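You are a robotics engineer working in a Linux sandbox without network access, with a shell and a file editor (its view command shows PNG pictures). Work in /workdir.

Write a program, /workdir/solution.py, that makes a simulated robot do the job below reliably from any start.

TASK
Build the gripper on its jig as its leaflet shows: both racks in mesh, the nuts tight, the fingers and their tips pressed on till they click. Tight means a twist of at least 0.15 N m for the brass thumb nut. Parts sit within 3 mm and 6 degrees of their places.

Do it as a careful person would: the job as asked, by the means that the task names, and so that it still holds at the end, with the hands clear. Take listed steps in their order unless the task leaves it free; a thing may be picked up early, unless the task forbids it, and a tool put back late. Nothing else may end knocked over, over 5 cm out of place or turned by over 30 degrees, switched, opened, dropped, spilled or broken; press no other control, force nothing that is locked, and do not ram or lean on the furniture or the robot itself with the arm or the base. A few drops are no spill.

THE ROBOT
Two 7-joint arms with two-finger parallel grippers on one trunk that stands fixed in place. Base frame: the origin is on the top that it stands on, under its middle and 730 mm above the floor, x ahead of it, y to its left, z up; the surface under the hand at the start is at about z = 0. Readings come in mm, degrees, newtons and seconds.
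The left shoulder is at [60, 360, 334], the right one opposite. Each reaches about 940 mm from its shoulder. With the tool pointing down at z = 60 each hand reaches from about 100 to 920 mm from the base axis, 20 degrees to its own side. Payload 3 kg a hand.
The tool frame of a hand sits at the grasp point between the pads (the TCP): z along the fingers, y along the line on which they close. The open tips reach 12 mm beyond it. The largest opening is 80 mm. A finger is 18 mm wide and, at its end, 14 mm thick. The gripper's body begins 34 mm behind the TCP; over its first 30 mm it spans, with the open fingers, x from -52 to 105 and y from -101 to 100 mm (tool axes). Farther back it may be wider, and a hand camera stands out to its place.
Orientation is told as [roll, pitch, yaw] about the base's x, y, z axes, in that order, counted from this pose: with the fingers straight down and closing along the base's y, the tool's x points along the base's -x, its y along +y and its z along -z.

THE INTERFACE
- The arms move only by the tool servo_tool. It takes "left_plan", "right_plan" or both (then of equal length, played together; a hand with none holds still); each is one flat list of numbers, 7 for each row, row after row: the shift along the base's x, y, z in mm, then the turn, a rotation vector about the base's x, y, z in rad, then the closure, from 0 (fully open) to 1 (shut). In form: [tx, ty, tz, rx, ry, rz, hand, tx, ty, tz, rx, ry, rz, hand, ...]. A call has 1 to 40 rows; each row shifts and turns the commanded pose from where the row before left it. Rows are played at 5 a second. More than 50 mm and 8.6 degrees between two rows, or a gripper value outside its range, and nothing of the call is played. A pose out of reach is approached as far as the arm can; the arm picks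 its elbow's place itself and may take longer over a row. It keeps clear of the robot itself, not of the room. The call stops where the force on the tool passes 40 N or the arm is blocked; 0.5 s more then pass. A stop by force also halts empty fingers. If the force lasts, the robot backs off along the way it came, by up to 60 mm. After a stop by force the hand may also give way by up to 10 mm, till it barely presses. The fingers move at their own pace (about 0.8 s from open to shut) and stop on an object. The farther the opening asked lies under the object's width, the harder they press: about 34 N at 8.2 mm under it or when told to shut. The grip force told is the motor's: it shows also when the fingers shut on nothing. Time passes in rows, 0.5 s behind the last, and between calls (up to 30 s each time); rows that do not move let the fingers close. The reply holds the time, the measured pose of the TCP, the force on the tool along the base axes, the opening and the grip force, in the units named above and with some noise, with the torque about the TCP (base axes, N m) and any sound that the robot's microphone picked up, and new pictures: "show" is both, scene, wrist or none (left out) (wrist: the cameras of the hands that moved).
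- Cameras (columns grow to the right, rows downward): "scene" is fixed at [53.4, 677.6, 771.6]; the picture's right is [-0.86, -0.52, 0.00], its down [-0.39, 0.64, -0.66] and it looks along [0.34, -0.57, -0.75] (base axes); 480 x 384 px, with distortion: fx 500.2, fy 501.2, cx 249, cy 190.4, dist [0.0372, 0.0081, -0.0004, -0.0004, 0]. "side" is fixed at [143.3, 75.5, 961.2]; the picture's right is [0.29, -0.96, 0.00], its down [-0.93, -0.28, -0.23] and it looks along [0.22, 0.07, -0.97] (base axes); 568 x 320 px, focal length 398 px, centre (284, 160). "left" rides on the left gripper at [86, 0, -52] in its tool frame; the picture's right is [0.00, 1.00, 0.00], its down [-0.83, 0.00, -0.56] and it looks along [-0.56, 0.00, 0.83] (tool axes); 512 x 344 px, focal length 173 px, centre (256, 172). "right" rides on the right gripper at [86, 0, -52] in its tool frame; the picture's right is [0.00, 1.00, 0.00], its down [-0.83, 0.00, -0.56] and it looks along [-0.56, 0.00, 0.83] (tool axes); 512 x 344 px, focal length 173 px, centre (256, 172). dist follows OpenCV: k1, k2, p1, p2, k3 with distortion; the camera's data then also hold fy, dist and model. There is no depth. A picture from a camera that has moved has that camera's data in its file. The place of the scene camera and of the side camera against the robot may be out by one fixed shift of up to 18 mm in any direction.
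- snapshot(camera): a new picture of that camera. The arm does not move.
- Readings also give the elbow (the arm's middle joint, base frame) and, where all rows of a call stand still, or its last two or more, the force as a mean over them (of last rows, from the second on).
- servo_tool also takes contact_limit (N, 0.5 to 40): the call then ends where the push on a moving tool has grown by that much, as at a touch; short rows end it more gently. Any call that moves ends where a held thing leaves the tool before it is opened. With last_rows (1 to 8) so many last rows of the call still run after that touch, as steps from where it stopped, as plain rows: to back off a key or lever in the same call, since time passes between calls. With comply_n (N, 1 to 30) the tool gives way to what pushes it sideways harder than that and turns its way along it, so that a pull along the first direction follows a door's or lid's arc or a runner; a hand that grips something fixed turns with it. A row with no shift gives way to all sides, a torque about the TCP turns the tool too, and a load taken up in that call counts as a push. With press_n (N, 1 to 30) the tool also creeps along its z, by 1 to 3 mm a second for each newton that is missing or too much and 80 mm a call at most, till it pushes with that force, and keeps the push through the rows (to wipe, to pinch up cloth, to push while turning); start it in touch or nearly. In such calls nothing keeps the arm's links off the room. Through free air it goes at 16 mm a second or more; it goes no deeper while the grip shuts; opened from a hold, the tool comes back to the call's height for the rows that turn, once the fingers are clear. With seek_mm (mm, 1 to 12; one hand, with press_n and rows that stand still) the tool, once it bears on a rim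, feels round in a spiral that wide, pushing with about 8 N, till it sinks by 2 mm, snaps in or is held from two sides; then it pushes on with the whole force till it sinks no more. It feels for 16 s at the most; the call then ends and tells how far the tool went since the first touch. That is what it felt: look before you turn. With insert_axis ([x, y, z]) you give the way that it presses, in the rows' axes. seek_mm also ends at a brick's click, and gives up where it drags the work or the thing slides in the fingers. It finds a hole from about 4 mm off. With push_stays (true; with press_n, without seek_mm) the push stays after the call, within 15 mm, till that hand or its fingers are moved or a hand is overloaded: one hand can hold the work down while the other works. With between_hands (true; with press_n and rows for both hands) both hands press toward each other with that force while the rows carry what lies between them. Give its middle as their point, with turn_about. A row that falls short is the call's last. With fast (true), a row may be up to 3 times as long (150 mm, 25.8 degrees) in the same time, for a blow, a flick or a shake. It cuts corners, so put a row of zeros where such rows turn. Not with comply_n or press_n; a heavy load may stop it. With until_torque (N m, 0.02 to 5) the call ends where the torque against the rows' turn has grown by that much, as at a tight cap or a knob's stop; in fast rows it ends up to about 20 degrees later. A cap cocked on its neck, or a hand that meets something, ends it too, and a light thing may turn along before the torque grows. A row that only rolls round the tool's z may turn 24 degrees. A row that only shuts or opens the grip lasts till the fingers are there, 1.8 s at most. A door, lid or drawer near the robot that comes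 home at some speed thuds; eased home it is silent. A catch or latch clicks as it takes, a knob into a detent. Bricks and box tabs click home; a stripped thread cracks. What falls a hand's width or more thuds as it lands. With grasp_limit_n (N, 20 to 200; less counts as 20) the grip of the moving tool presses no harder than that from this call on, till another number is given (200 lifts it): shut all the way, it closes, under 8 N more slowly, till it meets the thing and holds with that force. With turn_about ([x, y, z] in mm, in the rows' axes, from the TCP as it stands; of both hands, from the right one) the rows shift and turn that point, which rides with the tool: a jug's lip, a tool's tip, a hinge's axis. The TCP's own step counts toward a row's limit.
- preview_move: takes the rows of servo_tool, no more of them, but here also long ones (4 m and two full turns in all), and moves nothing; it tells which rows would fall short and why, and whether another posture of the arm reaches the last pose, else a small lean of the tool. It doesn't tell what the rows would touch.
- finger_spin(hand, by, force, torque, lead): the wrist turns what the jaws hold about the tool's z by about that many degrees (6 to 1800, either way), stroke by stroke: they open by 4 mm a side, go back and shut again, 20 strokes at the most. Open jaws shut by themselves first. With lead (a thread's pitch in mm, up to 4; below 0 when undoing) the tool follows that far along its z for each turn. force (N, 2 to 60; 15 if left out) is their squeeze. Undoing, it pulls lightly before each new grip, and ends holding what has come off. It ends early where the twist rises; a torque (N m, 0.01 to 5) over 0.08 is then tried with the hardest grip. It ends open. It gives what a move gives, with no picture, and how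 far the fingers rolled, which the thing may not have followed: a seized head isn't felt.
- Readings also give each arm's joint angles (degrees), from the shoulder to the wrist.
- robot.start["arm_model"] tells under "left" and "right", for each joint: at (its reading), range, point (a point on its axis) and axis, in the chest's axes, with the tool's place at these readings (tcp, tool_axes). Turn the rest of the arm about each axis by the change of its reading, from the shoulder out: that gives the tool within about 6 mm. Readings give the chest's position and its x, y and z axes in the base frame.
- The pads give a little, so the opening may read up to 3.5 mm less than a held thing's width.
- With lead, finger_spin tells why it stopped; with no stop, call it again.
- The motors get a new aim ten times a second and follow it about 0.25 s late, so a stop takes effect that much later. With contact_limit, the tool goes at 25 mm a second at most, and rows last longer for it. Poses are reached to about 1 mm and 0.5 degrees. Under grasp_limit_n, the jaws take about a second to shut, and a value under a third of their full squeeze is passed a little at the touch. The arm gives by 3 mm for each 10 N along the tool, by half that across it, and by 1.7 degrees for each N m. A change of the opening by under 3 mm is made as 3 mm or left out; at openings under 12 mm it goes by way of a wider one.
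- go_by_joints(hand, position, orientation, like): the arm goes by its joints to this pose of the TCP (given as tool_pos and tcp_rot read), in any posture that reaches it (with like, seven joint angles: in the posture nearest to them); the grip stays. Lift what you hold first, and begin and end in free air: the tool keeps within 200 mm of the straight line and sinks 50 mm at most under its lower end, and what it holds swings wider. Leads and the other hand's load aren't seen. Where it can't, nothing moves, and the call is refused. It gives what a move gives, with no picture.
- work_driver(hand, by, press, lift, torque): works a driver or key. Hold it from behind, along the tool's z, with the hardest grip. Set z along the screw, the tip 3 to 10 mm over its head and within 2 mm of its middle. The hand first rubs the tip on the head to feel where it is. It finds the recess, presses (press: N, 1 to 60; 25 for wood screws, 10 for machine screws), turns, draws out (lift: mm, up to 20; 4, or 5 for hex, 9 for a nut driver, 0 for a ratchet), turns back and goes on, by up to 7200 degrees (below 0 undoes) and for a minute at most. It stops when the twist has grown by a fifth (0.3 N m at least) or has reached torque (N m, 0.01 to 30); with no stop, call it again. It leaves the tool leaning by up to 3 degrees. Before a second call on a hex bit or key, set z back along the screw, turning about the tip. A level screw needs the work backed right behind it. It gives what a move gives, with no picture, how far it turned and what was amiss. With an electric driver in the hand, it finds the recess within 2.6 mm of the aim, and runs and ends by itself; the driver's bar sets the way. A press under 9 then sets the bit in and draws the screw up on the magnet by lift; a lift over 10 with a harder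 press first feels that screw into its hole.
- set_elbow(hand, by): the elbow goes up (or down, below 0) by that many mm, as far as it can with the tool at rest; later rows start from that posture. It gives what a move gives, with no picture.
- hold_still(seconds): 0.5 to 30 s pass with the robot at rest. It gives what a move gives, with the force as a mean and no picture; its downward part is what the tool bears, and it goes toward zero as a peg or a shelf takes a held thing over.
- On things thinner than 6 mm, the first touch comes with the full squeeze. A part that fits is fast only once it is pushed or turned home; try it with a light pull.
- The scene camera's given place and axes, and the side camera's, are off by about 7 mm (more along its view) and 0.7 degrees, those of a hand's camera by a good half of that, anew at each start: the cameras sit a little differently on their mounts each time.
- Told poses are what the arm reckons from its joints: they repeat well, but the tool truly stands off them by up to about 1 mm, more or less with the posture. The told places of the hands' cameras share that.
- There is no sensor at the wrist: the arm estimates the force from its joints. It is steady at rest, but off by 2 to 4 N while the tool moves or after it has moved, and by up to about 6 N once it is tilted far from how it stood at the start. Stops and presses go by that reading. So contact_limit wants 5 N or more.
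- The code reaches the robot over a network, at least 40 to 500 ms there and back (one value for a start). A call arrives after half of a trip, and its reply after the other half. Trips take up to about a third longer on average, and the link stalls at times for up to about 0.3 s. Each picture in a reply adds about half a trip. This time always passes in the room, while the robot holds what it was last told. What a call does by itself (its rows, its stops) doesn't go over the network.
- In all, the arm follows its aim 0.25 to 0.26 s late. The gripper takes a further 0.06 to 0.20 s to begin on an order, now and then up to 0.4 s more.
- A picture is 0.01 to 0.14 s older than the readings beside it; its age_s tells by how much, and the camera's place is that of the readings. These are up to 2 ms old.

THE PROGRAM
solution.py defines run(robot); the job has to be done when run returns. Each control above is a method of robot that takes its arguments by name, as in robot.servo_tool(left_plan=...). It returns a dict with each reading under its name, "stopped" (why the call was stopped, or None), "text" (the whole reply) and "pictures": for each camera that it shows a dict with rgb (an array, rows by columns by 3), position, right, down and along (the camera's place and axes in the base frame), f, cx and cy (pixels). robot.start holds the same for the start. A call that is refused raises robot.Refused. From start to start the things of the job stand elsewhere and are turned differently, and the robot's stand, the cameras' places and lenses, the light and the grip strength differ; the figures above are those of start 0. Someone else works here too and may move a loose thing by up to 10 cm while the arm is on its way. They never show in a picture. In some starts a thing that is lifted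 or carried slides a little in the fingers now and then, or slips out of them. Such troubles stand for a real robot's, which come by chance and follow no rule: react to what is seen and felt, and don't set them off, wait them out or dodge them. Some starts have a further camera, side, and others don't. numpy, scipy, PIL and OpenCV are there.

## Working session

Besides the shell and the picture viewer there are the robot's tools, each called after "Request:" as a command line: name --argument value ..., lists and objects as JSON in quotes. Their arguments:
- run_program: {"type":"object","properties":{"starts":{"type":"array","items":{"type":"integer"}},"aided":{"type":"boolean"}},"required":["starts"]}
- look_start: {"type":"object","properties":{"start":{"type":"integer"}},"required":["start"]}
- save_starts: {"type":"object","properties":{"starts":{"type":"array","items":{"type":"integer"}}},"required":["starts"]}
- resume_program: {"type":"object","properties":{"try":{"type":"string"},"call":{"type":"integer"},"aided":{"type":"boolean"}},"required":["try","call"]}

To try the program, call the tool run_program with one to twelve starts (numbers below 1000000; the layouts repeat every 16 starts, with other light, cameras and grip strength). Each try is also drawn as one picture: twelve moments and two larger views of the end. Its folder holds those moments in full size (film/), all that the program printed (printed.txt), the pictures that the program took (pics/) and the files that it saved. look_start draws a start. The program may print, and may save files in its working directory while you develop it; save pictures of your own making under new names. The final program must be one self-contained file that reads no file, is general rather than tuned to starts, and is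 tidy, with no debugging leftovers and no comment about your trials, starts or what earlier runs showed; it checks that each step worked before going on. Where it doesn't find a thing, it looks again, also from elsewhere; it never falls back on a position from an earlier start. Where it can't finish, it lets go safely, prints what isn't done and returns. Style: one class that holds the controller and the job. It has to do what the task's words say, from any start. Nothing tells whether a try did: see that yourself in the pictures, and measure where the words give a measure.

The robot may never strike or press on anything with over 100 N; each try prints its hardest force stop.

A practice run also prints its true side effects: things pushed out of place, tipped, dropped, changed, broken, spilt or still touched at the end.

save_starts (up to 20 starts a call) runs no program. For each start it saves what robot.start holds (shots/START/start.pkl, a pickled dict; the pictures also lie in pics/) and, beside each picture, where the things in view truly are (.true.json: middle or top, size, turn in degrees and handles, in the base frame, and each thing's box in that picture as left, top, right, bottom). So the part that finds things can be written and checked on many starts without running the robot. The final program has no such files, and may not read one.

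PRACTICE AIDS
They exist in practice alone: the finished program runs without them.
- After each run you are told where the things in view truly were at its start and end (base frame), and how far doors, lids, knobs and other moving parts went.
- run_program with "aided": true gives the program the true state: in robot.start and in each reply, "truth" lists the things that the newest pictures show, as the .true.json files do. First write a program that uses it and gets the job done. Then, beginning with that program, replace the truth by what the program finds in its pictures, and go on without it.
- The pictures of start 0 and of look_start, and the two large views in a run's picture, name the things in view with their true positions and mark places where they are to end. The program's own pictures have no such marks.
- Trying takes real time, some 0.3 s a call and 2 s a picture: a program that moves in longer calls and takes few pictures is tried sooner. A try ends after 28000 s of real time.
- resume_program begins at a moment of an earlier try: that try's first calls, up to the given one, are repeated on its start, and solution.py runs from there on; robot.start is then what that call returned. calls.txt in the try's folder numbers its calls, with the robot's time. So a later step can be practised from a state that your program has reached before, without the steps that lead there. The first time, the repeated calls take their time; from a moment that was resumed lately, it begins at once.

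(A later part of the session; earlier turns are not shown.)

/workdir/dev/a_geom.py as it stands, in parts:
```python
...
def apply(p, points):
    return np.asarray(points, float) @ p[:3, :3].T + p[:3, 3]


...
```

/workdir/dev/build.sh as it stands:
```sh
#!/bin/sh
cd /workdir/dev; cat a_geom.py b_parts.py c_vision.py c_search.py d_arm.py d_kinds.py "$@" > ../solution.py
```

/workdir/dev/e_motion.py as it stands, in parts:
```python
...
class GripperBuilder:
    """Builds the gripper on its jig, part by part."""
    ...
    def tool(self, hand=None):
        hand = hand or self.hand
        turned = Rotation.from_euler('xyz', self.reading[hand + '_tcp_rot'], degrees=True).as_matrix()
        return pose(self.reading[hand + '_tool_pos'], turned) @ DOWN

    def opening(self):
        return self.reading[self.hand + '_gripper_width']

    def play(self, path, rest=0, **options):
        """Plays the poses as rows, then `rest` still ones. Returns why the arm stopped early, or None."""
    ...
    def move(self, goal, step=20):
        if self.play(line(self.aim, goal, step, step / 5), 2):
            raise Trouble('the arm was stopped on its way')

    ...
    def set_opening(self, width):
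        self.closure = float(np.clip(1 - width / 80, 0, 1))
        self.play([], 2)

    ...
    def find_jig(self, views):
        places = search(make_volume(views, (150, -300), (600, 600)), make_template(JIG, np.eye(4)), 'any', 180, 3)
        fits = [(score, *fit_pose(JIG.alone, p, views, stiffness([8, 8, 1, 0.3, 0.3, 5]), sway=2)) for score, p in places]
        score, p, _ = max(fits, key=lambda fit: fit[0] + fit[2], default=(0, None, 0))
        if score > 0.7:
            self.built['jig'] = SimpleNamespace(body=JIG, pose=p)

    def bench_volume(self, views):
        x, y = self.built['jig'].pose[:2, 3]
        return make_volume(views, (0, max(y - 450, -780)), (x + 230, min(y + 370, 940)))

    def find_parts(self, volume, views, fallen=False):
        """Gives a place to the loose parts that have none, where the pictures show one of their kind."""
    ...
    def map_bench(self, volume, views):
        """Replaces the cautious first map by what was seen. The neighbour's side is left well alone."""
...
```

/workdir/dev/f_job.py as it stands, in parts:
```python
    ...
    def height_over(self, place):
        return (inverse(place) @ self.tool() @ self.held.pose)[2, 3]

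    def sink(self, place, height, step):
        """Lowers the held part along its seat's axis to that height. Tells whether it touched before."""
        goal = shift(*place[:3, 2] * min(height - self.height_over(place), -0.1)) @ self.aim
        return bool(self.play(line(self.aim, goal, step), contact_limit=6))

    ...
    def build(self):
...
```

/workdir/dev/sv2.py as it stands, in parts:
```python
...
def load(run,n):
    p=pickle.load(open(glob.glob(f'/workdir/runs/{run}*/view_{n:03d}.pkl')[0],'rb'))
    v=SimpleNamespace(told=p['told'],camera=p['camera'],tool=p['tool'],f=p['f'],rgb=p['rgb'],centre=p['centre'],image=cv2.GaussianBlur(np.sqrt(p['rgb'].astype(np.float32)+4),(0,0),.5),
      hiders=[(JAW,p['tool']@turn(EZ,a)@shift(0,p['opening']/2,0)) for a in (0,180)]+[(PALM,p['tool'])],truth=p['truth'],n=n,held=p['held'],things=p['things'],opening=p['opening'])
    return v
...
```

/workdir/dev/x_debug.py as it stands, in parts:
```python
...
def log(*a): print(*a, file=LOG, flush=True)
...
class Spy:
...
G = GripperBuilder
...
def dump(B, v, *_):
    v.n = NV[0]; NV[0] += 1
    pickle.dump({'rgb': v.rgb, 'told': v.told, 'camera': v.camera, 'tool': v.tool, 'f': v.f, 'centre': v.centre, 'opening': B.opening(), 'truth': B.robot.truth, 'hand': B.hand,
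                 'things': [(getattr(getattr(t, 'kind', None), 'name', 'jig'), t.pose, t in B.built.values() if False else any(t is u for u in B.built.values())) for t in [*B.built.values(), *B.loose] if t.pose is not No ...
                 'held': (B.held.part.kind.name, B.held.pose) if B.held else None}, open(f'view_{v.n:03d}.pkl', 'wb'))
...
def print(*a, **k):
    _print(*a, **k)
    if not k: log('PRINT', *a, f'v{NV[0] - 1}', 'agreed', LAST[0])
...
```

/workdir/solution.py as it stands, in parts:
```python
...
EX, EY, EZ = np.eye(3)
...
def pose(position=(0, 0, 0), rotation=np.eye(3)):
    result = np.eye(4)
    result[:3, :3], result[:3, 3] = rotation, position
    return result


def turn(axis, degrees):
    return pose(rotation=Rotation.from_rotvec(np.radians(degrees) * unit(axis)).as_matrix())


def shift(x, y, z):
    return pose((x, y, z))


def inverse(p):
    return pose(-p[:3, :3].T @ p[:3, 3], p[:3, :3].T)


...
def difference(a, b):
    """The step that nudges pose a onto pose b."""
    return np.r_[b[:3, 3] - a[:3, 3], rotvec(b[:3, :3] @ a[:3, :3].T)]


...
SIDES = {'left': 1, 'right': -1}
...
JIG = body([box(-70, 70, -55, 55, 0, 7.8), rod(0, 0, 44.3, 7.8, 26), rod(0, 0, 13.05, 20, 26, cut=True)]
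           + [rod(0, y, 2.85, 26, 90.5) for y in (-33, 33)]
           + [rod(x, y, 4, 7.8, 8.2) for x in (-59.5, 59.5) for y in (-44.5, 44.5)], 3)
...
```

View /workdir/v/a.png

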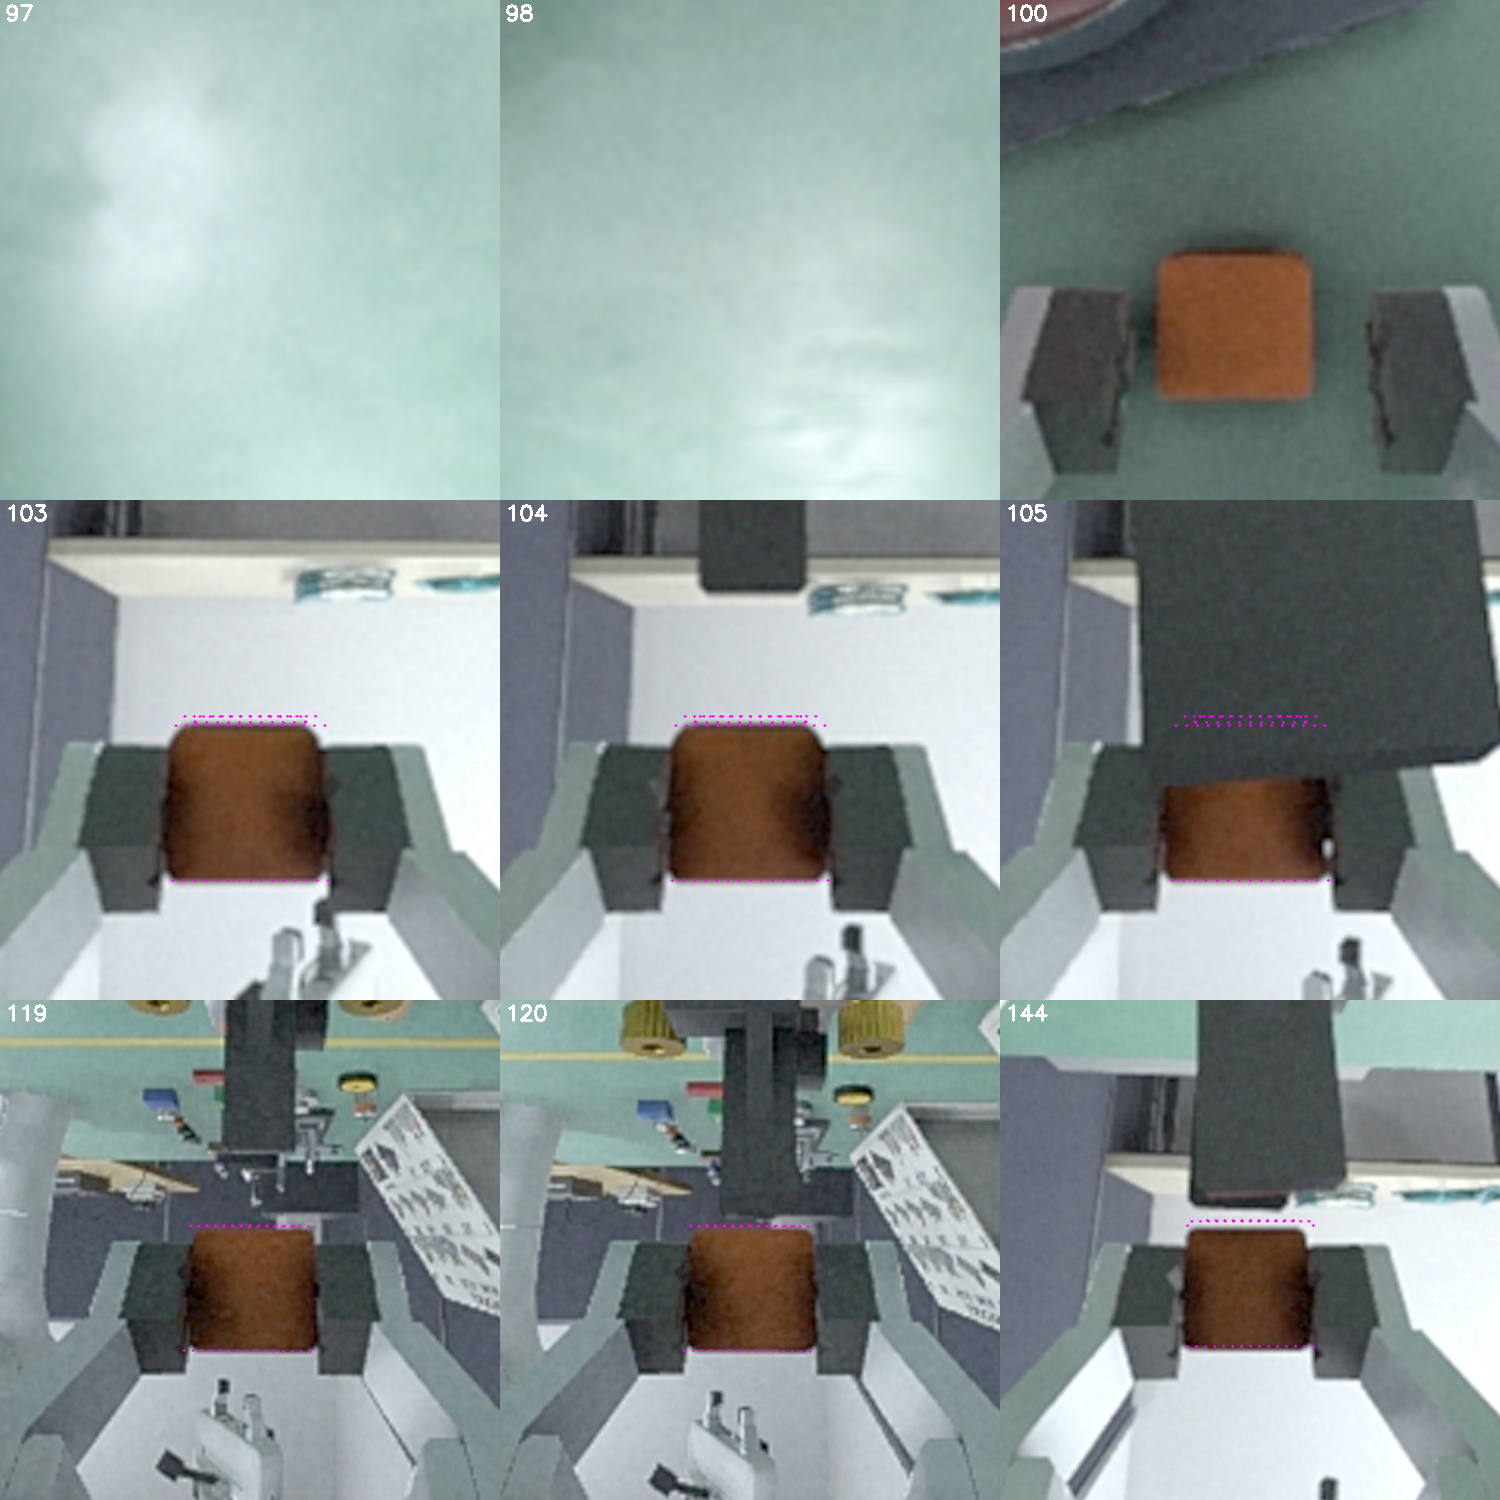

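```bash
cd /workdir; grep -v "assembly\|sink.*False\|refit\|^find_again" runs/015_start36/log.txt | cut -c1-190 | head -90; echo; grep -v "sink.*False\|refit\|^find_again" runs/015_start37/log.txt | cut -c1-190 | sed -n '/DONE cover/,$p' | head -24
```

```text
calibrate left [-4.9  3.4 -3.9  0.3 -0.3 -0. ] jig [348.   75.2  -1.9   0.1  -0.    0.1]
survey missing [] #45
  take True 0 lean 8.0 w 24.0 spot [] #60
  held v18 [-0.3 -0.3 -0.3  0.1 -0.5 -0. ] 0.69 est-true [ 0.7  0.2 -1.3] yaw 150.2/99.0 tilt 0.2/0
    sink (-3, 1.2) True at [-0.3  0.9  0.7  0.1  0.1 -0.1]
  confirm v19 [ 0.1  0.1  0.2  0.  -0.1  0. ] 0.7 est-true [ 0.5  0.4 -1.9] yaw 150.2/98.0 tilt 0.3/0
DONE motor #78 t=130.2 cpu=29
calibrate right [-2.6 -3.9 -1.4 -0.6 -0.4 -0.1] jig [347.6  75.5  -1.1  -0.   -0.2  -0. ]
  take True 1 lean 0.0 w 47.5 spot [] #114
   #116 z 94.1 F [0.3, -0.1, 0.8] w 20.9 | stopped in row 6: the held thing left the tool
PRINT Trying again: the housing slipped out of the fingers. v27 agreed 0.81
  take True 1 lean 0.0 w 47.5 spot [] #145
  held v36 [-0.6  0.8 -0.1 -0.   0.2  0. ] 0.89 est-true [ 1.   0.3 -0.3] yaw 90.2/90.0 tilt 0.1/0
    sink (-3, 1.2) True at [ 0.7  0.1  0.6  0.2 -0.1 -0.2]
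  confirm v37 [-0.7  0.3  0.3 -0.1  0.8 -0.2] 0.9 est-true [ 0.1  1.1 -1.1] yaw 89.6/90.0 tilt 0.8/0
DONE housing #163 t=273.7 cpu=36
   #164 preview right hand would fall short: row 10, 11, 12 (row 10: the arm would meet the other arm; short by 21.0 mm and 7.
   #165 preview right hand would fall short: row 10, 11, 12 (row 10: the arm would meet the other arm; short by 28.0 mm and 9.
   #166 preview right hand would fall short: row 10, 11, 12 (row 10: the arm would meet the other arm; short by 30.0 mm and 5.
   #167 preview right hand would fall short: row 10, 11, 12 (row 10: the arm would meet the other arm; short by 26.0 mm and 3.
PRINT Trying again: a guide is not where it was. v39 agreed 0.45
   #175 preview right hand would fall short: row 2, 3, 4, 5, 6 (row 2: the arm would meet the other arm; short by 284.0 mm and
   #176 preview right hand would fall short: row 2, 3, 4, 5, 6 (row 2: the arm would meet the other arm; short by 91.0 mm and 
   #186 preview right hand would fall short: row 9, 10, 11 (row 9: the arm would meet the robot's body; short by 76.0 mm and 2
   #187 preview right hand would fall short: row 9, 10, 11 (row 9: the arm would meet the other arm; short by 101.0 mm and 21.
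   #188 preview right hand would fall short: row 9, 10, 11 (row 9: the arm would meet the other arm; short by 50.0 mm and 14.0
   #189 preview right hand would fall short: row 10, 11 (row 10: the arm would meet the other arm; short by 292.0 mm and 23.0 
   #190 preview right hand would fall short: row 9, 10 (row 9: the arm would meet the other arm; short by 287.0 mm and 21.0 de
   #191 preview right hand would fall short: row 9, 10 (row 9: the arm would meet the other arm; short by 283.0 mm and 21.0 de
   #192 preview right hand would fall short: row 9, 10 (row 9: the arm would meet the other arm; short by 288.0 mm and 21.0 de
   #193 preview right hand would fall short: row 9, 10 (row 9: the arm would meet the other arm; short by 281.0 mm and 19.0 de
   #194 preview right hand would fall short: row 10, 11 (row 10: the arm would meet the other arm; short by 302.0 mm and 22.0 
   #195 preview right hand would fall short: row 10, 11 (row 10: the arm would meet the other arm; short by 301.0 mm and 23.0 
   #196 preview right hand would fall short: row 10, 11 (row 10: the arm would meet the other arm; short by 309.0 mm and 21.0 
   #197 preview right hand would fall short: row 10, 11 (row 10: the arm would meet the other arm; short by 312.0 mm and 21.0 
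   #198 preview right hand would fall short: row 9, 10, 11 (row 9: the arm would meet the other arm; short by 98.0 mm and 21.0
   #199 preview right hand would fall short: row 9, 10, 11 (row 9: the arm would meet the other arm; short by 116.0 mm and 22.
   #200 preview right hand would fall short: row 9, 10, 11 (row 9: the arm would meet the other arm; short by 61.0 mm and 18.0
   #201 preview right hand would fall short: row 10, 11 (row 10: the arm would meet the robot's body; short by 266.0 mm and 22
   #202 preview right hand would fall short: row 6, 7, 8, 9, 10, 11 (row 6: the arm would meet the other arm; short by 50.0 mm
   #203 preview right hand would fall short: row 6, 7, 8, 9, 10, 11 (row 6: the arm would meet the other arm; short by 58.0 mm
   #204 preview right hand would fall short: row 7, 8, 9, 10, 11 (row 7: the arm would meet the other arm; short by 95.0 mm an
   #208 preview right hand would fall short: row 2, 3, 4, 5 (row 2: the arm would meet the other arm; short by 9.0 mm and 7.0 
  take True 1 lean 0.0 w 46.3 spot [] #220
   #221 preview right hand would fall short: row 3 (row 3: the arm would meet the other arm; short by 24.0 mm and 3.0 degrees;
  held v47 [-0.1 -0.3 -0.6  0.3  0.5  0.2] 0.73 est-true [ 0.3  0.7 -0.5] yaw -90.1/-90.0 tilt 0.9/1
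    sink (-3, 1.2) True at [-0.2 -0.2  0.2  0.3 -0.1 -0.2]
  confirm v48 [-0.7 -0.1  0.4 -0.2  0.2  0.3] 0.78 est-true [ 0.4  0.5 -0.2] yaw -90.1/-90.0 tilt 0.3/0
DONE guide #239 t=343.8 cpu=42
  study pinion v49 est-true [1.2 1.1 0.1] yaw 5.1/149.0 tilt 0.0/0
  take True 1 lean 0.0 w 13.0 spot [] #257
  held v54 [ 0.3 -0.3  0.3 -0.   0.5  0. ] 0.81 est-true [-0.2  0.6 -0.4] yaw 149.7/-102.0 tilt 0.5/0
    sink (-3, 1.2) True at [ 0.1 -0.1 -0.1  0.   0.2  0. ]
  confirm v55 [ 0.3  0.1 -0.   0.1  0.2 -0. ] 0.72 est-true [ 0.3  0.3 -0.6] yaw 149.8/-102.0 tilt 0.2/0
DONE pinion #272 t=394.8 cpu=46
  take True 1 lean 0.0 w 7.2 spot [] #287
  held v60 [ 0.1 -0.6 -0.6  0.3  0.6 -0.2] 0.69 est-true [-0.2 -1.5  1.5] yaw -89.9/-90.0 tilt 1.2/1
    sink (-3, 1.2) True at [-0.  -0.   1.1 -0.3 -0.2 -0.2]
  confirm v61 [-0.   0.8  0.9 -0.  -0.1 -0.2] 0.74 est-true [-0.1 -0.1  0.7] yaw -90.3/-90.0 tilt 0.4/0
DONE first rack #305 t=438.6 cpu=47
  take True 1 lean 0.0 w 7.0 spot [] #320
  held v66 [-0.  -0.3 -0.1 -0.1  0.1 -0.1] 0.21 est-true [ 0.8 -0.3  4.7] yaw 90.3/89.0 tilt 0.1/27
    sink (6.5, 1.2) True at [ 0.1 -0.1 15.3 -0.1  0.5 -0.1]
   #332 10 3 z 99.8 F [0.6, 2.4, 9.1] w 7.2 | the right tool went since the first touch: [0.5, -0.5, -4.0]
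    push (10,) at [-1.  -0.  11.1  0.1  0.2  1.2]
   #333 14 4 z 98.7 F [12.8, -7.6, 10.2] w 7.2 | the right tool went since the first touch: [-2.0, -6.4, -1.1]
    push (14,) at [-7.6  1.4  9.8 -0.4  0.8 -0.1]
  held v69 [-0.3  0.2 -0.4 -0.2  0.   0.1] 0.25 est-true [0.2 1.2 1.3] yaw 90.0/90.0 tilt 0.6/27
    sink (6.5, 1.2) True at [-0.7 -0.2  8.7 -0.   0.2 -0.3]
   #347 10 3 z 97.7 F [0.1, -0.5, 3.1] w 7.2 | the right tool went since the first touch: [1.8, 2.1, 0.4] stopped in row 10: it sank and bears again, or is held from two sides
    push (10,) at [ 1.6 -1.9  8.7  0.5  0.7 -0.4]
   #348 14 4 z 97.0 F [11.1, -6.0, 12.5] w 7.4 | the right tool went since the first touch: [-4.1, -0.9, -0.5]
    push (14,) at [ 0.4  1.9  8.  -0.2  0.8 -0. ]
  set_down [282. 220.  62.] #354
PRINT Trying again: a rack is not where it was. v71 agreed 0.29
  take True 1 lean 7.0 w 7.9 spot [] #389
  held v80 [-0.4 -0.4 -0.1  0.1 -0.5 -0. ] 0.74 est-true [ 0.7 -0.   0.1] yaw 88.9/89.0 tilt 0.7/1
    sink (6.5, 1.2) True at [ 0.6 -0.   8.4  0.2 -0.2 -0. ]
   #403 10 3 z 88.9 F [0.7, 0.4, 2.0] w 7.9 | the right tool went since the first touch: [-0.1, 0.2, -7.6] stopped in row 10: it sank and bears again, or is held from two sides
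    push (10,) at [ 0.2  0.1  0.1  0.3 -0.5  0.2]
  confirm v81 [ 0.1 -0.1  0.4  0.2  0.1 -0.5] 0.69 est-true [ 0.4 -0.4  0.6] yaw 88.8/89.0 tilt 0.2/0
DONE second rack #406 t=631.2 cpu=61
  take True 1 lean 0.0 w 46.1 spot [] #419
  held v86 [ 0.1 -0.3  0.5  0.1  0.1  0.1] 0.8 est-true [ 0.4  0.1 -0.2] yaw -90.4/-90.0 tilt 0.5/0
    sink (3, 2.5) True at [ 0.3 -0.3 16.   0.  -0.  -0.3]
   #434 10 3 z 88.0 F [2.6, -1.8, 8.3] w 46.1 | the right tool went since the first touch: [0.2, -0.2, -1.2]
    push (10,) at [ 0.1  0.1 -0.5 -0.5  0.5  0.9]
  confirm v87 [-0.3 -0.4  0.7 -0.3  0.   0.5] 0.83 est-true [0.3 0.3 0.2] yaw -89.4/-89.0 tilt 0.2/0
DONE cover #437 t=684.7 cpu=62
  take True 0 lean 0.0 w 18.7 spot [] #455

DONE cover #335 t=573.5 cpu=41
  take True 0 lean 0.0 w 19.1 spot [] #350
  assembly [ 0.4 -0.1 -0.4  0.1 -0.   0.2] 0.77
  held v73 [-0.4 -1.  -0.3  0.5  0.1 -0. ] 0.77 est-true [ 0.4 -1.1 -0.1] yaw 149.9/89.0 tilt 0.5/1
  assembly [ 0.5 -0.2 -0.7  0.   0.1  0.3] 0.76
    sink (3, 1.2) True at [-0.4  0.3  7.2  0.  -0.1 -0.4]
   #364 1800 15 0.25 1 z 107.1 F [0.5, 1.3, -1.9] w 31.0 | fingers rolled: 1090.0 strokes: 7
   #365 1800 15 0.25 1 z 104.5 F [0.0, 1.8, -1.4] w 30.7 | fingers rolled: 1090.0 strokes: 7
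   #366 1800 15 0.25 1 z 107.7 F [-0.6, 1.2, -0.2] w 29.9 | fingers rolled: 900.0 strokes: 6
   #367 1800 15 0.25 1 z 108.0 F [0.3, 0.9, -1.0] w 29.6 | fingers rolled: 541.0 strokes: 7
   #368 1800 15 0.25 1 z 107.9 F [-0.3, 2.1, -1.3] w 29.9 | fingers rolled: 505.0 strokes: 9
   #369 1800 15 0.25 1 z 107.5 F [-0.2, 0.5, -1.7] w 30.7 | fingers rolled: 920.0 strokes: 6
  confirm v74 [-0.3  1.6  0.4  0.2  0.1  0. ] 0.87 est-true [-1.   0.1  0.6] yaw 150.9/52.0 tilt 0.3/0
DONE first nut #372 t=1008.5 cpu=43
  take True 0 lean 0.0 w 19.1 spot [] #387
  assembly [ 0.1 -0.8 -0.5 -0.2 -0.3  0.9] 0.55
  held v79 [-1.1 -0.  -0.5 -0.1 -0.2 -0. ] 0.88 est-true [1.2 0.2 0.3] yaw 30.9/-119.0 tilt 0.2/1
  assembly [ 0.1 -0.3 -0.8  0.1 -0.3  1. ] 0.56
    sink (3, 1.2) True at [-0.9 -0.3 10.3  0.2  0.1 -0.1]
   #401 1800 15 0.25 1 z 114.0 F [1.1, 1.0, -0.7] w 0.0 | fingers rolled: 300.0 strokes: 2 stopped: the grip shut on nothing
PRINT Trying again: the nut doesn't sit in its place. v83 agreed 0.25
PRINT Trying again: no nut was found. v103 agreed 0.09
PRINT Trying again: no nut was found. v111 agreed 0.08
PRINT Trying again: no nut was found. v119 agreed 0.09
```

```bash
cd /workdir; grep -v "sink.*False\|refit\|preview" runs/015_start36/log.txt | cut -c1-170 | sed -n '/DONE cover/,$p' | head -50; cd dev; python sv2.py 015_start36 64:50 66:50 69:50 ; cp ../v/a.png ../v/b.png;  python sv2.py 015_start37 77:60 79:50 80:50; python -c "
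import cv2,numpy as np; cv2.imwrite('../v/a.png',np.vstack([cv2.imread('../v/b.png'),cv2.imread('../v/a.png')]))"
```

```text
DONE cover #437 t=684.7 cpu=62
  take True 0 lean 0.0 w 18.7 spot [] #455
  assembly [ 0.4  0.4  0.4 -0.3  0.2  0.1] 0.71
  held v92 [-0.6  0.7  0.3 -0.4 -0.2  0.1] 0.81 est-true [ 0.5  0.  -0.8] yaw -134.6/-119.0 tilt 0.9/1
  assembly [ 0.3  0.4  0.5 -0.3  0.2  0.1] 0.7
    sink (3, 1.2) True at [ 0.2 -0.   9.7  0.3  0.3  0.2]
   #469 1800 15 0.25 1 z 109.5 F [2.0, -0.9, 1.6] w 0.0 | fingers rolled: 150.0 strokes: 2 stopped: the grip shut on nothing
PRINT Trying again: the nut doesn't sit in its place. v96 agreed 0.19
find_again missing [] v100 #494
PRINT Trying again: a nut is not where it was. v102 agreed 0.45
find_again missing [] v106 #525
PRINT Trying again: a nut is not where it was. v108 agreed 0.48
find_again missing [] v112 #556
PRINT Trying again: a nut is not where it was. v114 agreed 0.39
find_again missing [] v118 #587
PRINT Trying again: a nut is not where it was. v120 agreed 0.49
find_again missing [] v124 #618
   #633 z 34.7 F [-0.2, -0.4, 0.4] w 0.0 | stopped in row 5: the held thing left the tool
PRINT Trying again: the nut slipped out of the fingers. v126 agreed 0.75
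find_again missing [] v130 #646
  take True 1 lean 0.0 w 19.2 spot [] #661
  assembly [ 0.2  0.5  0.6 -0.2  0.4  0.1] 0.67
  held v135 [ 0.   0.1  0.4 -0.  -0.   0. ] 0.89 est-true [-0.6 -0.5 -1.9] yaw -134.7/-134.0 tilt 0.4/0
  assembly [ 0.1  0.5  0.4 -0.1  0.4  0.1] 0.62
    sink (3, 1.2) True at [-0.2 -0.2  9.1  0.3 -0.   0.2]
   #675 1800 15 0.25 1 z 107.5 F [0.4, 0.1, 1.1] w 0.0 | fingers rolled: 270.0 strokes: 2 stopped: the grip shut on nothing
PRINT Trying again: the nut doesn't sit in its place. v139 agreed 0.19
find_again missing [] v143 #702
  take True 1 lean 4.0 w 17.3 spot [array([246., 193.])] #717
  set_down [261. 240.  47.] #723
  take True 1 lean 3.0 w 17.3 spot [array([246., 193.])] #734
  set_down [261. 223.  44.] #740
  take True 1 lean 27.0 w 16.8 spot [array([246., 193.])] #752
  set_down [261. 229.  58.] #758
  take True 1 lean 18.0 w 17.3 spot [array([277., 200.])] #773
  set_down [248. 233.  46.] #779
  take True 1 lean 11.0 w 17.3 spot [array([225., 232.])] #794
  set_down [253. 217.  50.] #800
PRINT Not done: first nut, second nut, first finger, second finger, first tip, second tip. v153 agreed 0.73
```

View /workdir/v/a.png

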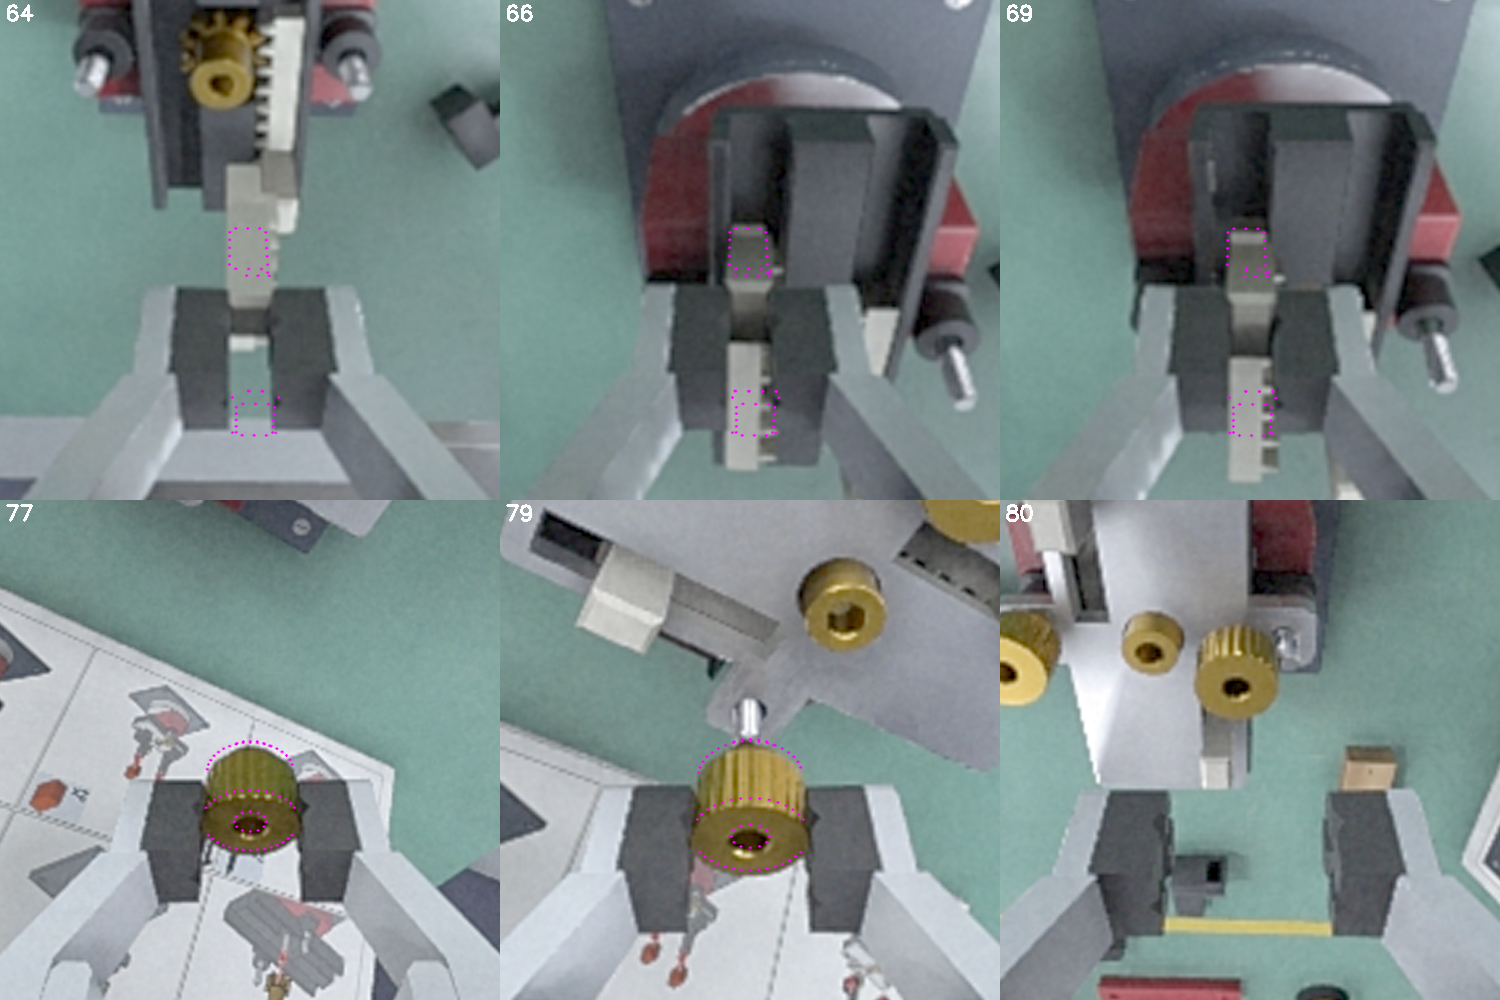

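```bash
cd /workdir/dev; cat > s1.py <<'E'
from sv2 import *
CENTRE = {'motor': ('gear motor', (0, 0, 31.5)), 'housing': ('motor housing', (0, 0, 17.5)), 'guide': ('rack guide', (0, 0, 7)), 'pinion': ('brass pinion', (0, 0, 12)), 'cover': ('slotted cover', (0, 0, 3)), 'rack': ('toothed rack', (0, 0, 16)), 'nut': ('brass thumb nut', (0, 0, 8)), 'finger': ('gripper finger', (0, -8.8, 31)), 'tip': ('rubber fingertip', (0, 0, 11))}
np.set_printoptions(precision=1)
for run in sys.argv[1:]:
    for n in range(len(glob.glob(f'/workdir/runs/{run}*/view_*.pkl'))):
        v=load(run,n)
        if not v.held: continue
        k,h=v.held; T=[t for t in v.truth if t['name']==CENTRE[k][0]]
        if not T: continue
        p=v.tool@h; c=apply(p,CENTRE[k][1]); t=min(T,key=lambda t:np.linalg.norm(c-t['centre'])); e=(t['centre']-c)@v.tool[:3,:3]
        if np.linalg.norm(e)>2.3 or t['tilt']>2: print(run,n,k,'true-est in tool',e,'tilt',t['tilt'],'w',v.opening,'z',v.tool[2,3].round())
E
python s1.py 014 015_start32 015_start34 015_start36 015_start37; grep -n "#3[12][0-9]" ../runs/015_start36/log.txt | head; sed -n '316,332p' ../runs/015_start36/calls.txt | cut -c1-160
```

```text
015_start34 64 rack true-est in tool [ 0.5 -0.  -2.3] tilt 10 w 8.0 z 108.0
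015_start34 85 rack true-est in tool [-0.8  0.4 -1.7] tilt 4 w 7.8 z 123.0
015_start34 90 rack true-est in tool [-0.3 -0.9 -2.7] tilt 4 w 8.0 z 118.0
015_start34 95 rack true-est in tool [ 0.5 -0.6 -3.1] tilt 5 w 8.0 z 117.0
015_start34 100 rack true-est in tool [-1.  -0.1 -0.7] tilt 3 w 8.0 z 119.0
015_start34 105 rack true-est in tool [ 2.1 -0.4 -3.8] tilt 7 w 7.7 z 120.0
015_start34 110 rack true-est in tool [ -0.1  -0.6 -10.2] tilt 24 w 7.3 z 116.0
015_start36 64 rack true-est in tool [ 3.4 -0.4 15.9] tilt 2 w 7.0 z 153.0
015_start36 65 rack true-est in tool [0.2 0.7 9.1] tilt 14 w 7.0 z 118.0
015_start36 66 rack true-est in tool [-0.3  0.4  4.6] tilt 27 w 7.2 z 104.0
015_start36 67 rack true-est in tool [ 2.4 -0.1  9.6] tilt 7 w 7.2 z 151.0
015_start36 68 rack true-est in tool [2.1 0.2 7. ] tilt 13 w 7.2 z 117.0
015_start36 69 rack true-est in tool [0.9 0.4 0.9] tilt 27 w 7.2 z 107.0
015_start37 41 pinion true-est in tool [3.3 0.4 4.3] tilt 1 w 12.5 z 165.0
015_start37 42 pinion true-est in tool [3.7 0.7 3.3] tilt 1 w 12.5 z 130.0
015_start37 43 pinion true-est in tool [3.1 0.3 3.8] tilt 0 w 12.5 z 115.0
015_start37 44 pinion true-est in tool [1.5 0.2 2.4] tilt 2 w 12.5 z 161.0
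015_start37 45 pinion true-est in tool [ 0.8 -0.   3. ] tilt 1 w 12.5 z 126.0
015_start37 46 pinion true-est in tool [ 1.4 -0.8  2.5] tilt 0 w 12.5 z 112.0
015_start37 47 pinion true-est in tool [1.2 0.  2.1] tilt 1 w 12.5 z 164.0
015_start37 48 pinion true-est in tool [1.7 0.2 2.2] tilt 1 w 12.5 z 129.0
015_start37 49 pinion true-est in tool [1.5 0.6 2.1] tilt 1 w 12.5 z 114.0
91:  take True 1 lean 0.0 w 7.0 spot [] #320
316 452.2 s servo_tool
317 454.0 s servo_tool
318 455.6 s servo_tool
319 456.9 s servo_tool
320 458.5 s servo_tool
321 458.6 s preview_move
322 463.0 s servo_tool
323 463.1 s snapshot
324 463.3 s preview_move
325 465.4 s servo_tool
326 465.5 s snapshot
327 467.2 s servo_tool
328 467.2 s snapshot
329 468.7 s servo_tool
330 469.9 s servo_tool
331 471.1 s servo_tool
332 488.1 s servo_tool
```

```bash
cd /workdir/dev; cat > mkres.py <<'E'
# mkres.py RUN VIEW experiment.py : solution.py that restores the builder as it was at that view (its next step done if +) and runs experiment(B)
import subprocess,zlib,base64
from t6 import *
from sv2 import load
run,n,exp=sys.argv[1],int(sys.argv[2].rstrip('+')),sys.argv[3]
d=glob.glob(f'/workdir/runs/{run}*')[0]; cache=d+'/ground.pkl'
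P=[pickle.load(open(f'{d}/view_{i:03d}.pkl','rb')) for i in range(n+1)]
mounts={p['hand']:inverse(p['told'])@p['camera'] for p in P}
st=pickle.load(open(f"/workdir/shots/{int(d.split('start')[1])%16}/start.pkl",'rb'))
if not os.path.exists(cache):
    B=GripperBuilder(SimpleNamespace(start=st,Refused=Trouble)); vs=[load(run,i) for i in range(8)]
    for v in vs: v.camera=v.told@mounts['left']
    B.find_jig(vs); V=B.bench_volume(vs); B.find_parts(V,vs); B.map_bench(V,vs); pickle.dump((B.ground,B.mat),open(cache,'wb'))
ground,mat=pickle.load(open(cache,'rb'))
mounts={h:m for h,m in mounts.items() if not np.allclose(m,np.eye(4))}
start={k:st[k] for k in st if k not in('pictures','truth')}; start['pictures']={'left':{k:v for k,v in st['pictures']['left'].items() if k!='rgb'}}
state=dict(start=start,ground=ground,mat=mat,mounts=mounts,things=P[n]['things'],held=P[n]['held'],hand=P[n]['hand'],opening=P[n]['opening'],done=sys.argv[2].endswith('+'))
blob=base64.b64encode(zlib.compress(pickle.dumps(state))).decode()
subprocess.run(['./build.sh','e_motion.py','f_job.py','x_debug.py'])
open('../solution.py','a').write(f"\nBLOB='{blob}'\n"+open('x_resume.py').read()+open(exp).read())
E
cat > x_resume.py <<'E'
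import zlib, base64
def run(robot):
    S = pickle.loads(zlib.decompress(base64.b64decode(BLOB)))
    B = G(SimpleNamespace(start=S['start'])); spy = Spy(robot); spy.B = B; B.robot = spy
    B.reading = robot.hold_still(seconds=0.5); B.hand = S['hand']; B.aim = B.tool(); B.closure = 1 - B.opening() / 80
    B.ground, B.mat, B.mounts = S['ground'], S['mat'], S['mounts']
    names = iter(step[0] for step in B.steps)
    for k, p, built in S['things']:
        if k == 'jig': B.built['jig'] = SimpleNamespace(body=JIG, pose=p); B.jig_as_seen = {h: p for h in SIDES}; continue
        part = next(x for x in B.loose if x.kind.name == k and x.pose is None); part.pose = p
        if built: B.built[next(names)] = B.loose.pop([x is part for x in B.loose].index(True))
    if S['done']:
        part = max(B.loose, key=lambda x: x.pose[2, 3] if x.pose is not None else -1); B.built[next(names)] = B.loose.pop([x is part for x in B.loose].index(True))
    if S['held']:
        part = next(x for x in B.loose if x.kind.name == S['held'][0] and x.pose is None); B.closure = 1.0
        B.held = SimpleNamespace(part=part, pose=S['held'][1], width=S['opening'] + 0.7, opening=S['opening'], source=None)
    try: experiment(B)
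    except Exception: log(traceback.format_exc()); print(traceback.format_exc()[-500:])
E
cat > y1.py <<'E'
def mom(B): return B.reading[B.hand + '_moment'][2]
def twist(B, target=0.25, step=4, n=12):
    B.reading = B.robot.hold_still(seconds=0.5); m0 = mom(B)
    B.set_opening(0); m1 = mom(B); start = B.aim
    r = B.play([start @ turn(EZ, step * (i + 1)) for i in range(n)], until_torque=target); m2 = mom(B)
    rolled = np.degrees(difference(start, B.tool())[5])
    B.reading = B.robot.hold_still(seconds=0.5); m3 = mom(B)
    B.aim = B.tool(); B.set_opening(28); m4 = mom(B)
    log('twist', target, r and r[:30], rolled.round(1), 'm', m0, m1, m2, m3, m4, 'grip', B.reading[B.hand + '_gripper_force'], 'F', B.reading[B.hand + '_ft_force'])
    B.move(start, 40)
def experiment(B):
    place = B.built['jig'].pose @ shift(0, 33, 81)
    if np.linalg.norm(place[:2, 3] - B.tool()[:2, 3]) > 20: place = B.built['jig'].pose @ shift(0, -33, 81)
    base = B.aim
    B.sink(place, 3, 1.2)
    z0 = B.tool()[2, 3] - B.height_over(place)
    for i in range(4):
        B.reading = B.robot.finger_spin(hand=B.hand, by=1800, force=35, torque=0.2, lead=1); B.aim = B.tool(); B.closure = 1 - B.opening() / 80
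        log('spin', B.reading['clock'], B.tool()[:3, 3] - [*base[:2, 3], z0], mom(B))
        if B.reading['stopped']: break
    B.held = None
    B.move(shift(0, 0, z0 + 1.5 - base[2, 3]) @ base, 40)
    for t in (0.15, 0.2, 0.25, 0.3, 0.4): twist(B, t)
    twist(B, 0.4, -4); twist(B, 0.25, 4, 24); twist(B, 0.25, 2, 24)
E
python mkres.py 015_start37 73 y1.py; sed -n '358,365p' ../runs/015_start37/calls.txt
```

```text
358 600.1 s snapshot
359 601.7 s servo_tool
360 602.9 s servo_tool
361 604.2 s servo_tool
362 605.5 s servo_tool
363 607.7 s servo_tool
364 668.8 s finger_spin
365 738.5 s finger_spin
```

Request:
resume_program --try "015_start37" --call 362 --aided true

```text
start 37: the program ran to its end; ended at 950 s after 55 calls; force stops 0; side effects: none; picture: runs/016_start37/film.png
truly, at the start (base frame, mm): gear motor middle [361.0, 255.0, 32.0], turned 136.0 degrees; motor housing middle [502.0, 408.0, 18.0], turned 63.0 degrees; rack guide middle [221.0, 247.0, 7.0], turned 162.0 degrees; brass pinion middle [95.0, 48.0, 12.0], turned -18.0 degrees; slotted cover middle [482.0, -45.0, 15.0], turned -90.0 degrees; toothed rack middle [484.0, 164.0, 16.0], turned 33.0 degrees; toothed rack middle [90.0, -22.0, 16.0], turned -174.0 degrees; brass thumb nut middle [225.0, -8.0, 8.0], turned 53.0 degrees; gripper finger middle [309.0, -189.0, 6.0], turned -15.0 degrees; rubber fingertip middle [205.0, 49.0, 8.0], turned -129.0 degrees; brass thumb nut middle [397.0, 358.0, 8.0], turned -144.0 degrees; gripper finger middle [394.0, -119.0, 6.0], turned -91.0 degrees; rubber fingertip middle [301.0, 86.0, 8.0], turned 153.0 degrees; gripper leaflet middle [646.0, 125.0, 133.0], turned -90.0 degrees; idler wheel middle [487.0, -280.0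, 6.0], turned -90.0 degrees; motor bridge middle [367.0, -265.0, 5.0], turned -90.0 degrees
truly, at the end (base frame, mm): gear motor middle [397.0, 125.0, 52.0], turned -134.0 degrees; motor housing middle [396.0, 124.0, 44.0], turned 90.0 degrees; rack guide middle [398.0, 125.0, 68.0], turned 91.0 degrees; brass pinion middle [396.0, 125.0, 77.0], turned -94.0 degrees; slotted cover middle [396.0, 125.0, 78.0], turned -89.0 degrees; toothed rack middle [411.0, 109.0, 81.0], turned 91.0 degrees; toothed rack middle [383.0, 141.0, 81.0], turned -89.0 degrees; brass thumb nut middle [364.0, 125.0, 89.0], turned 49.0 degrees; gripper finger middle [309.0, -189.0, 6.0], turned -15.0 degrees; rubber fingertip middle [205.0, 49.0, 8.0], turned -129.0 degrees; brass thumb nut middle [397.0, 358.0, 8.0], turned -144.0 degrees; gripper finger middle [394.0, -119.0, 6.0], turned -91.0 degrees; rubber fingertip middle [301.0, 86.0, 8.0], turned 153.0 degrees; gripper leaflet middle [646.0, 125.0, 133.0], turned -90.0 degrees; turntable base middle [407.0, -545.0, 48.0], turned -90.0 degrees; black knurled nut middle [257.0, -540.0, 8.0], turned -90.0 degrees
```

```bash
cd /workdir; grep -v "^   #.*0.5 z" runs/016_start37/log.txt | cut -c1-220
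```

```text
    sink (3, 1.2) True at [ 0.7 -0.4  6.8 -0.3 -0.4 59.7]
   #2 1800 35 0.2 1 z 107.1 F [0.2, 0.4, -0.6] w 31.0 | fingers rolled: 1090.0 strokes: 7
spin 673.4 [-0.2  0.2  4.8] -0.05
   #3 1800 35 0.2 1 z 105.9 F [0.5, 1.8, -1.7] w 30.7 | fingers rolled: 900.0 strokes: 6
spin 732.9 [-0.1  0.5  3.6] 0.06
   #4 1800 35 0.2 1 z 108.6 F [0.4, 1.6, -1.5] w 30.4 | fingers rolled: 553.0 strokes: 8
spin 799.5 [-0.3  0.5  6.3] -0.05
   #5 1800 35 0.2 1 z 107.0 F [-0.8, 1.9, -0.6] w 29.6 | fingers rolled: 158.0 strokes: 6 stopped: the twist at the wrist rose to the torque asked for
spin 851.5 [-0.2  0.3  4.7] 0.14
   #9 0.15 z 103.5 F [3.3, -0.2, -0.6] w 18.6 | stopped in row 11: the torque grew by the amount asked
twist 0.15 stopped in row 11 (left hand): -34.8 m 0.12 0.19 0.15 0.14 0.1 grip 0.1 F [1.1, 1.2, -0.7]
   #15 0.2 z 103.9 F [1.5, 3.0, -0.3] w 18.8 | 
twist 0.2 None -48.4 m 0.03 0.11 0.08 0.1 0.09 grip 0.2 F [0.3, 1.9, -0.8]
   #21 0.25 z 103.8 F [0.4, 1.9, 1.2] w 18.8 | 
twist 0.25 None -47.9 m -0.02 0.09 0.01 0.04 0.01 grip 0.1 F [-0.6, 1.1, -1.0]
   #27 0.3 z 104.2 F [3.0, 1.2, -0.5] w 18.8 | 
twist 0.3 None -48.3 m -0.04 0.04 0.12 0.15 0.11 grip 0.1 F [0.3, 1.6, -0.9]
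   #33 0.4 z 104.8 F [-3.9, 1.6, 7.0] w 19.1 | 
twist 0.4 None -48.0 m 0.0 0.05 0.0 -0.05 -0.04 grip 0.0 F [0.0, 0.9, -0.7]
   #39 0.4 z 103.7 F [1.1, 4.3, 0.1] w 18.6 | 
twist 0.4 None 48.1 m 0.09 0.17 0.01 0.04 0.04 grip 0.1 F [-0.5, 0.7, -0.6]
   #45 0.25 z 103.7 F [0.5, 2.2, 1.5] w 18.8 | 
twist 0.25 None -95.9 m 0.12 0.1 0.12 0.08 0.05 grip 0.1 F [0.6, 1.2, -0.3]
   #51 0.25 z 103.5 F [2.0, 0.0, -1.9] w 18.8 | 
twist 0.25 None -48.3 m 0.04 0.17 -0.03 0.03 0.02 grip 0.0 F [0.6, 0.3, -2.0]
```

```bash
cd /workdir/dev; cat > y1.py <<'E'
def mom(B): return B.reading[B.hand + '_moment'][2]
def nut(B):
    B.robot.snapshot(camera=B.hand); t = min((t for t in B.robot.truth if 'nut' in t['name']), key=lambda t: np.linalg.norm(t['centre'] - B.tool()[:3, 3])); return t['centre'], t['yaw'], t['tilt']
def twist(B, step=4, n=12):
    B.reading = B.robot.hold_still(seconds=2); ms = [mom(B)]
    B.set_opening(0); ms.append(mom(B)); start = B.aim; g = B.reading[B.hand + '_gripper_force']
    for i in range(4):
        B.play([B.aim @ turn(EZ, step * (i + 1)) for i in range(n // 4)], 4); ms.append(mom(B))
    B.set_opening(28); B.play([], 4); ms.append(mom(B))
    log('twist', step * n, ms, 'grip', g, nut(B))
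    B.move(start, 40)
def experiment(B):
    place = B.built['jig'].pose @ shift(0, 33, 81)
    if np.linalg.norm(place[:2, 3] - B.tool()[:2, 3]) > 20: place = B.built['jig'].pose @ shift(0, -33, 81)
    base = B.aim
    B.sink(place, 3, 1.2); log(nut(B))
    z0 = B.tool()[2, 3] - B.height_over(place); B.held = None
    for i in range(18):
        B.move(shift(0, 0, z0 + max(1.5, 6 - i * .5) - base[2, 3]) @ base, 40)
        twist(B, 8, 20)
    twist(B, -2, 20); twist(B, 2, 20); twist(B, 2, 20)
E
python mkres.py 015_start37 73 y1.py
```

```text
(no output)
```

Request:
resume_program --try "015_start37" --call 362 --aided true

```text
start 37: the program ran to its end; ended at 1092 s after 231 calls; force stops 0; side effects: none; picture: runs/017_start37/film.png
truly, at the start (base frame, mm): gear motor middle [361.0, 255.0, 32.0], turned 136.0 degrees; motor housing middle [502.0, 408.0, 18.0], turned 63.0 degrees; rack guide middle [221.0, 247.0, 7.0], turned 162.0 degrees; brass pinion middle [95.0, 48.0, 12.0], turned -18.0 degrees; slotted cover middle [482.0, -45.0, 15.0], turned -90.0 degrees; toothed rack middle [484.0, 164.0, 16.0], turned 33.0 degrees; toothed rack middle [90.0, -22.0, 16.0], turned -174.0 degrees; brass thumb nut middle [225.0, -8.0, 8.0], turned 53.0 degrees; gripper finger middle [309.0, -189.0, 6.0], turned -15.0 degrees; rubber fingertip middle [205.0, 49.0, 8.0], turned -129.0 degrees; brass thumb nut middle [397.0, 358.0, 8.0], turned -144.0 degrees; gripper finger middle [394.0, -119.0, 6.0], turned -91.0 degrees; rubber fingertip middle [301.0, 86.0, 8.0], turned 153.0 degrees; gripper leaflet middle [646.0, 125.0, 133.0], turned -90.0 degrees; idler wheel middle [487.0, -280.0, 6.0], turned -90.0 degrees; motor bridge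 middle [367.0, -265.0, 5.0], turned -90.0 degrees
truly, at the end (base frame, mm): motor housing middle [396.0, 124.0, 44.0], turned 90.0 degrees; rack guide middle [397.0, 125.0, 68.0], turned 91.0 degrees; brass pinion middle [396.0, 125.0, 77.0], turned -97.0 degrees; slotted cover middle [396.0, 125.0, 78.0], turned -89.0 degrees; toothed rack middle [411.0, 108.0, 81.0], turned 91.0 degrees; toothed rack middle [383.0, 142.0, 81.0], turned -89.0 degrees; brass thumb nut middle [364.0, 125.0, 89.0], turned 50.0 degrees; gripper finger middle [309.0, -189.0, 6.0], turned -15.0 degrees; rubber fingertip middle [205.0, 49.0, 8.0], turned -129.0 degrees; brass thumb nut middle [397.0, 358.0, 8.0], turned -144.0 degrees; gripper finger middle [394.0, -119.0, 6.0], turned -91.0 degrees; rubber fingertip middle [301.0, 86.0, 8.0], turned 153.0 degrees; gripper leaflet middle [646.0, 125.0, 133.0], turned -90.0 degrees; turntable base middle [407.0, -545.0, 48.0], turned -90.0 degrees; black knurled nut middle [257.0, -540.0, 8.0], turned -90.0 degrees; drive roller middle [257.0, -485.0, 7.0], turned -90.0 degrees
```

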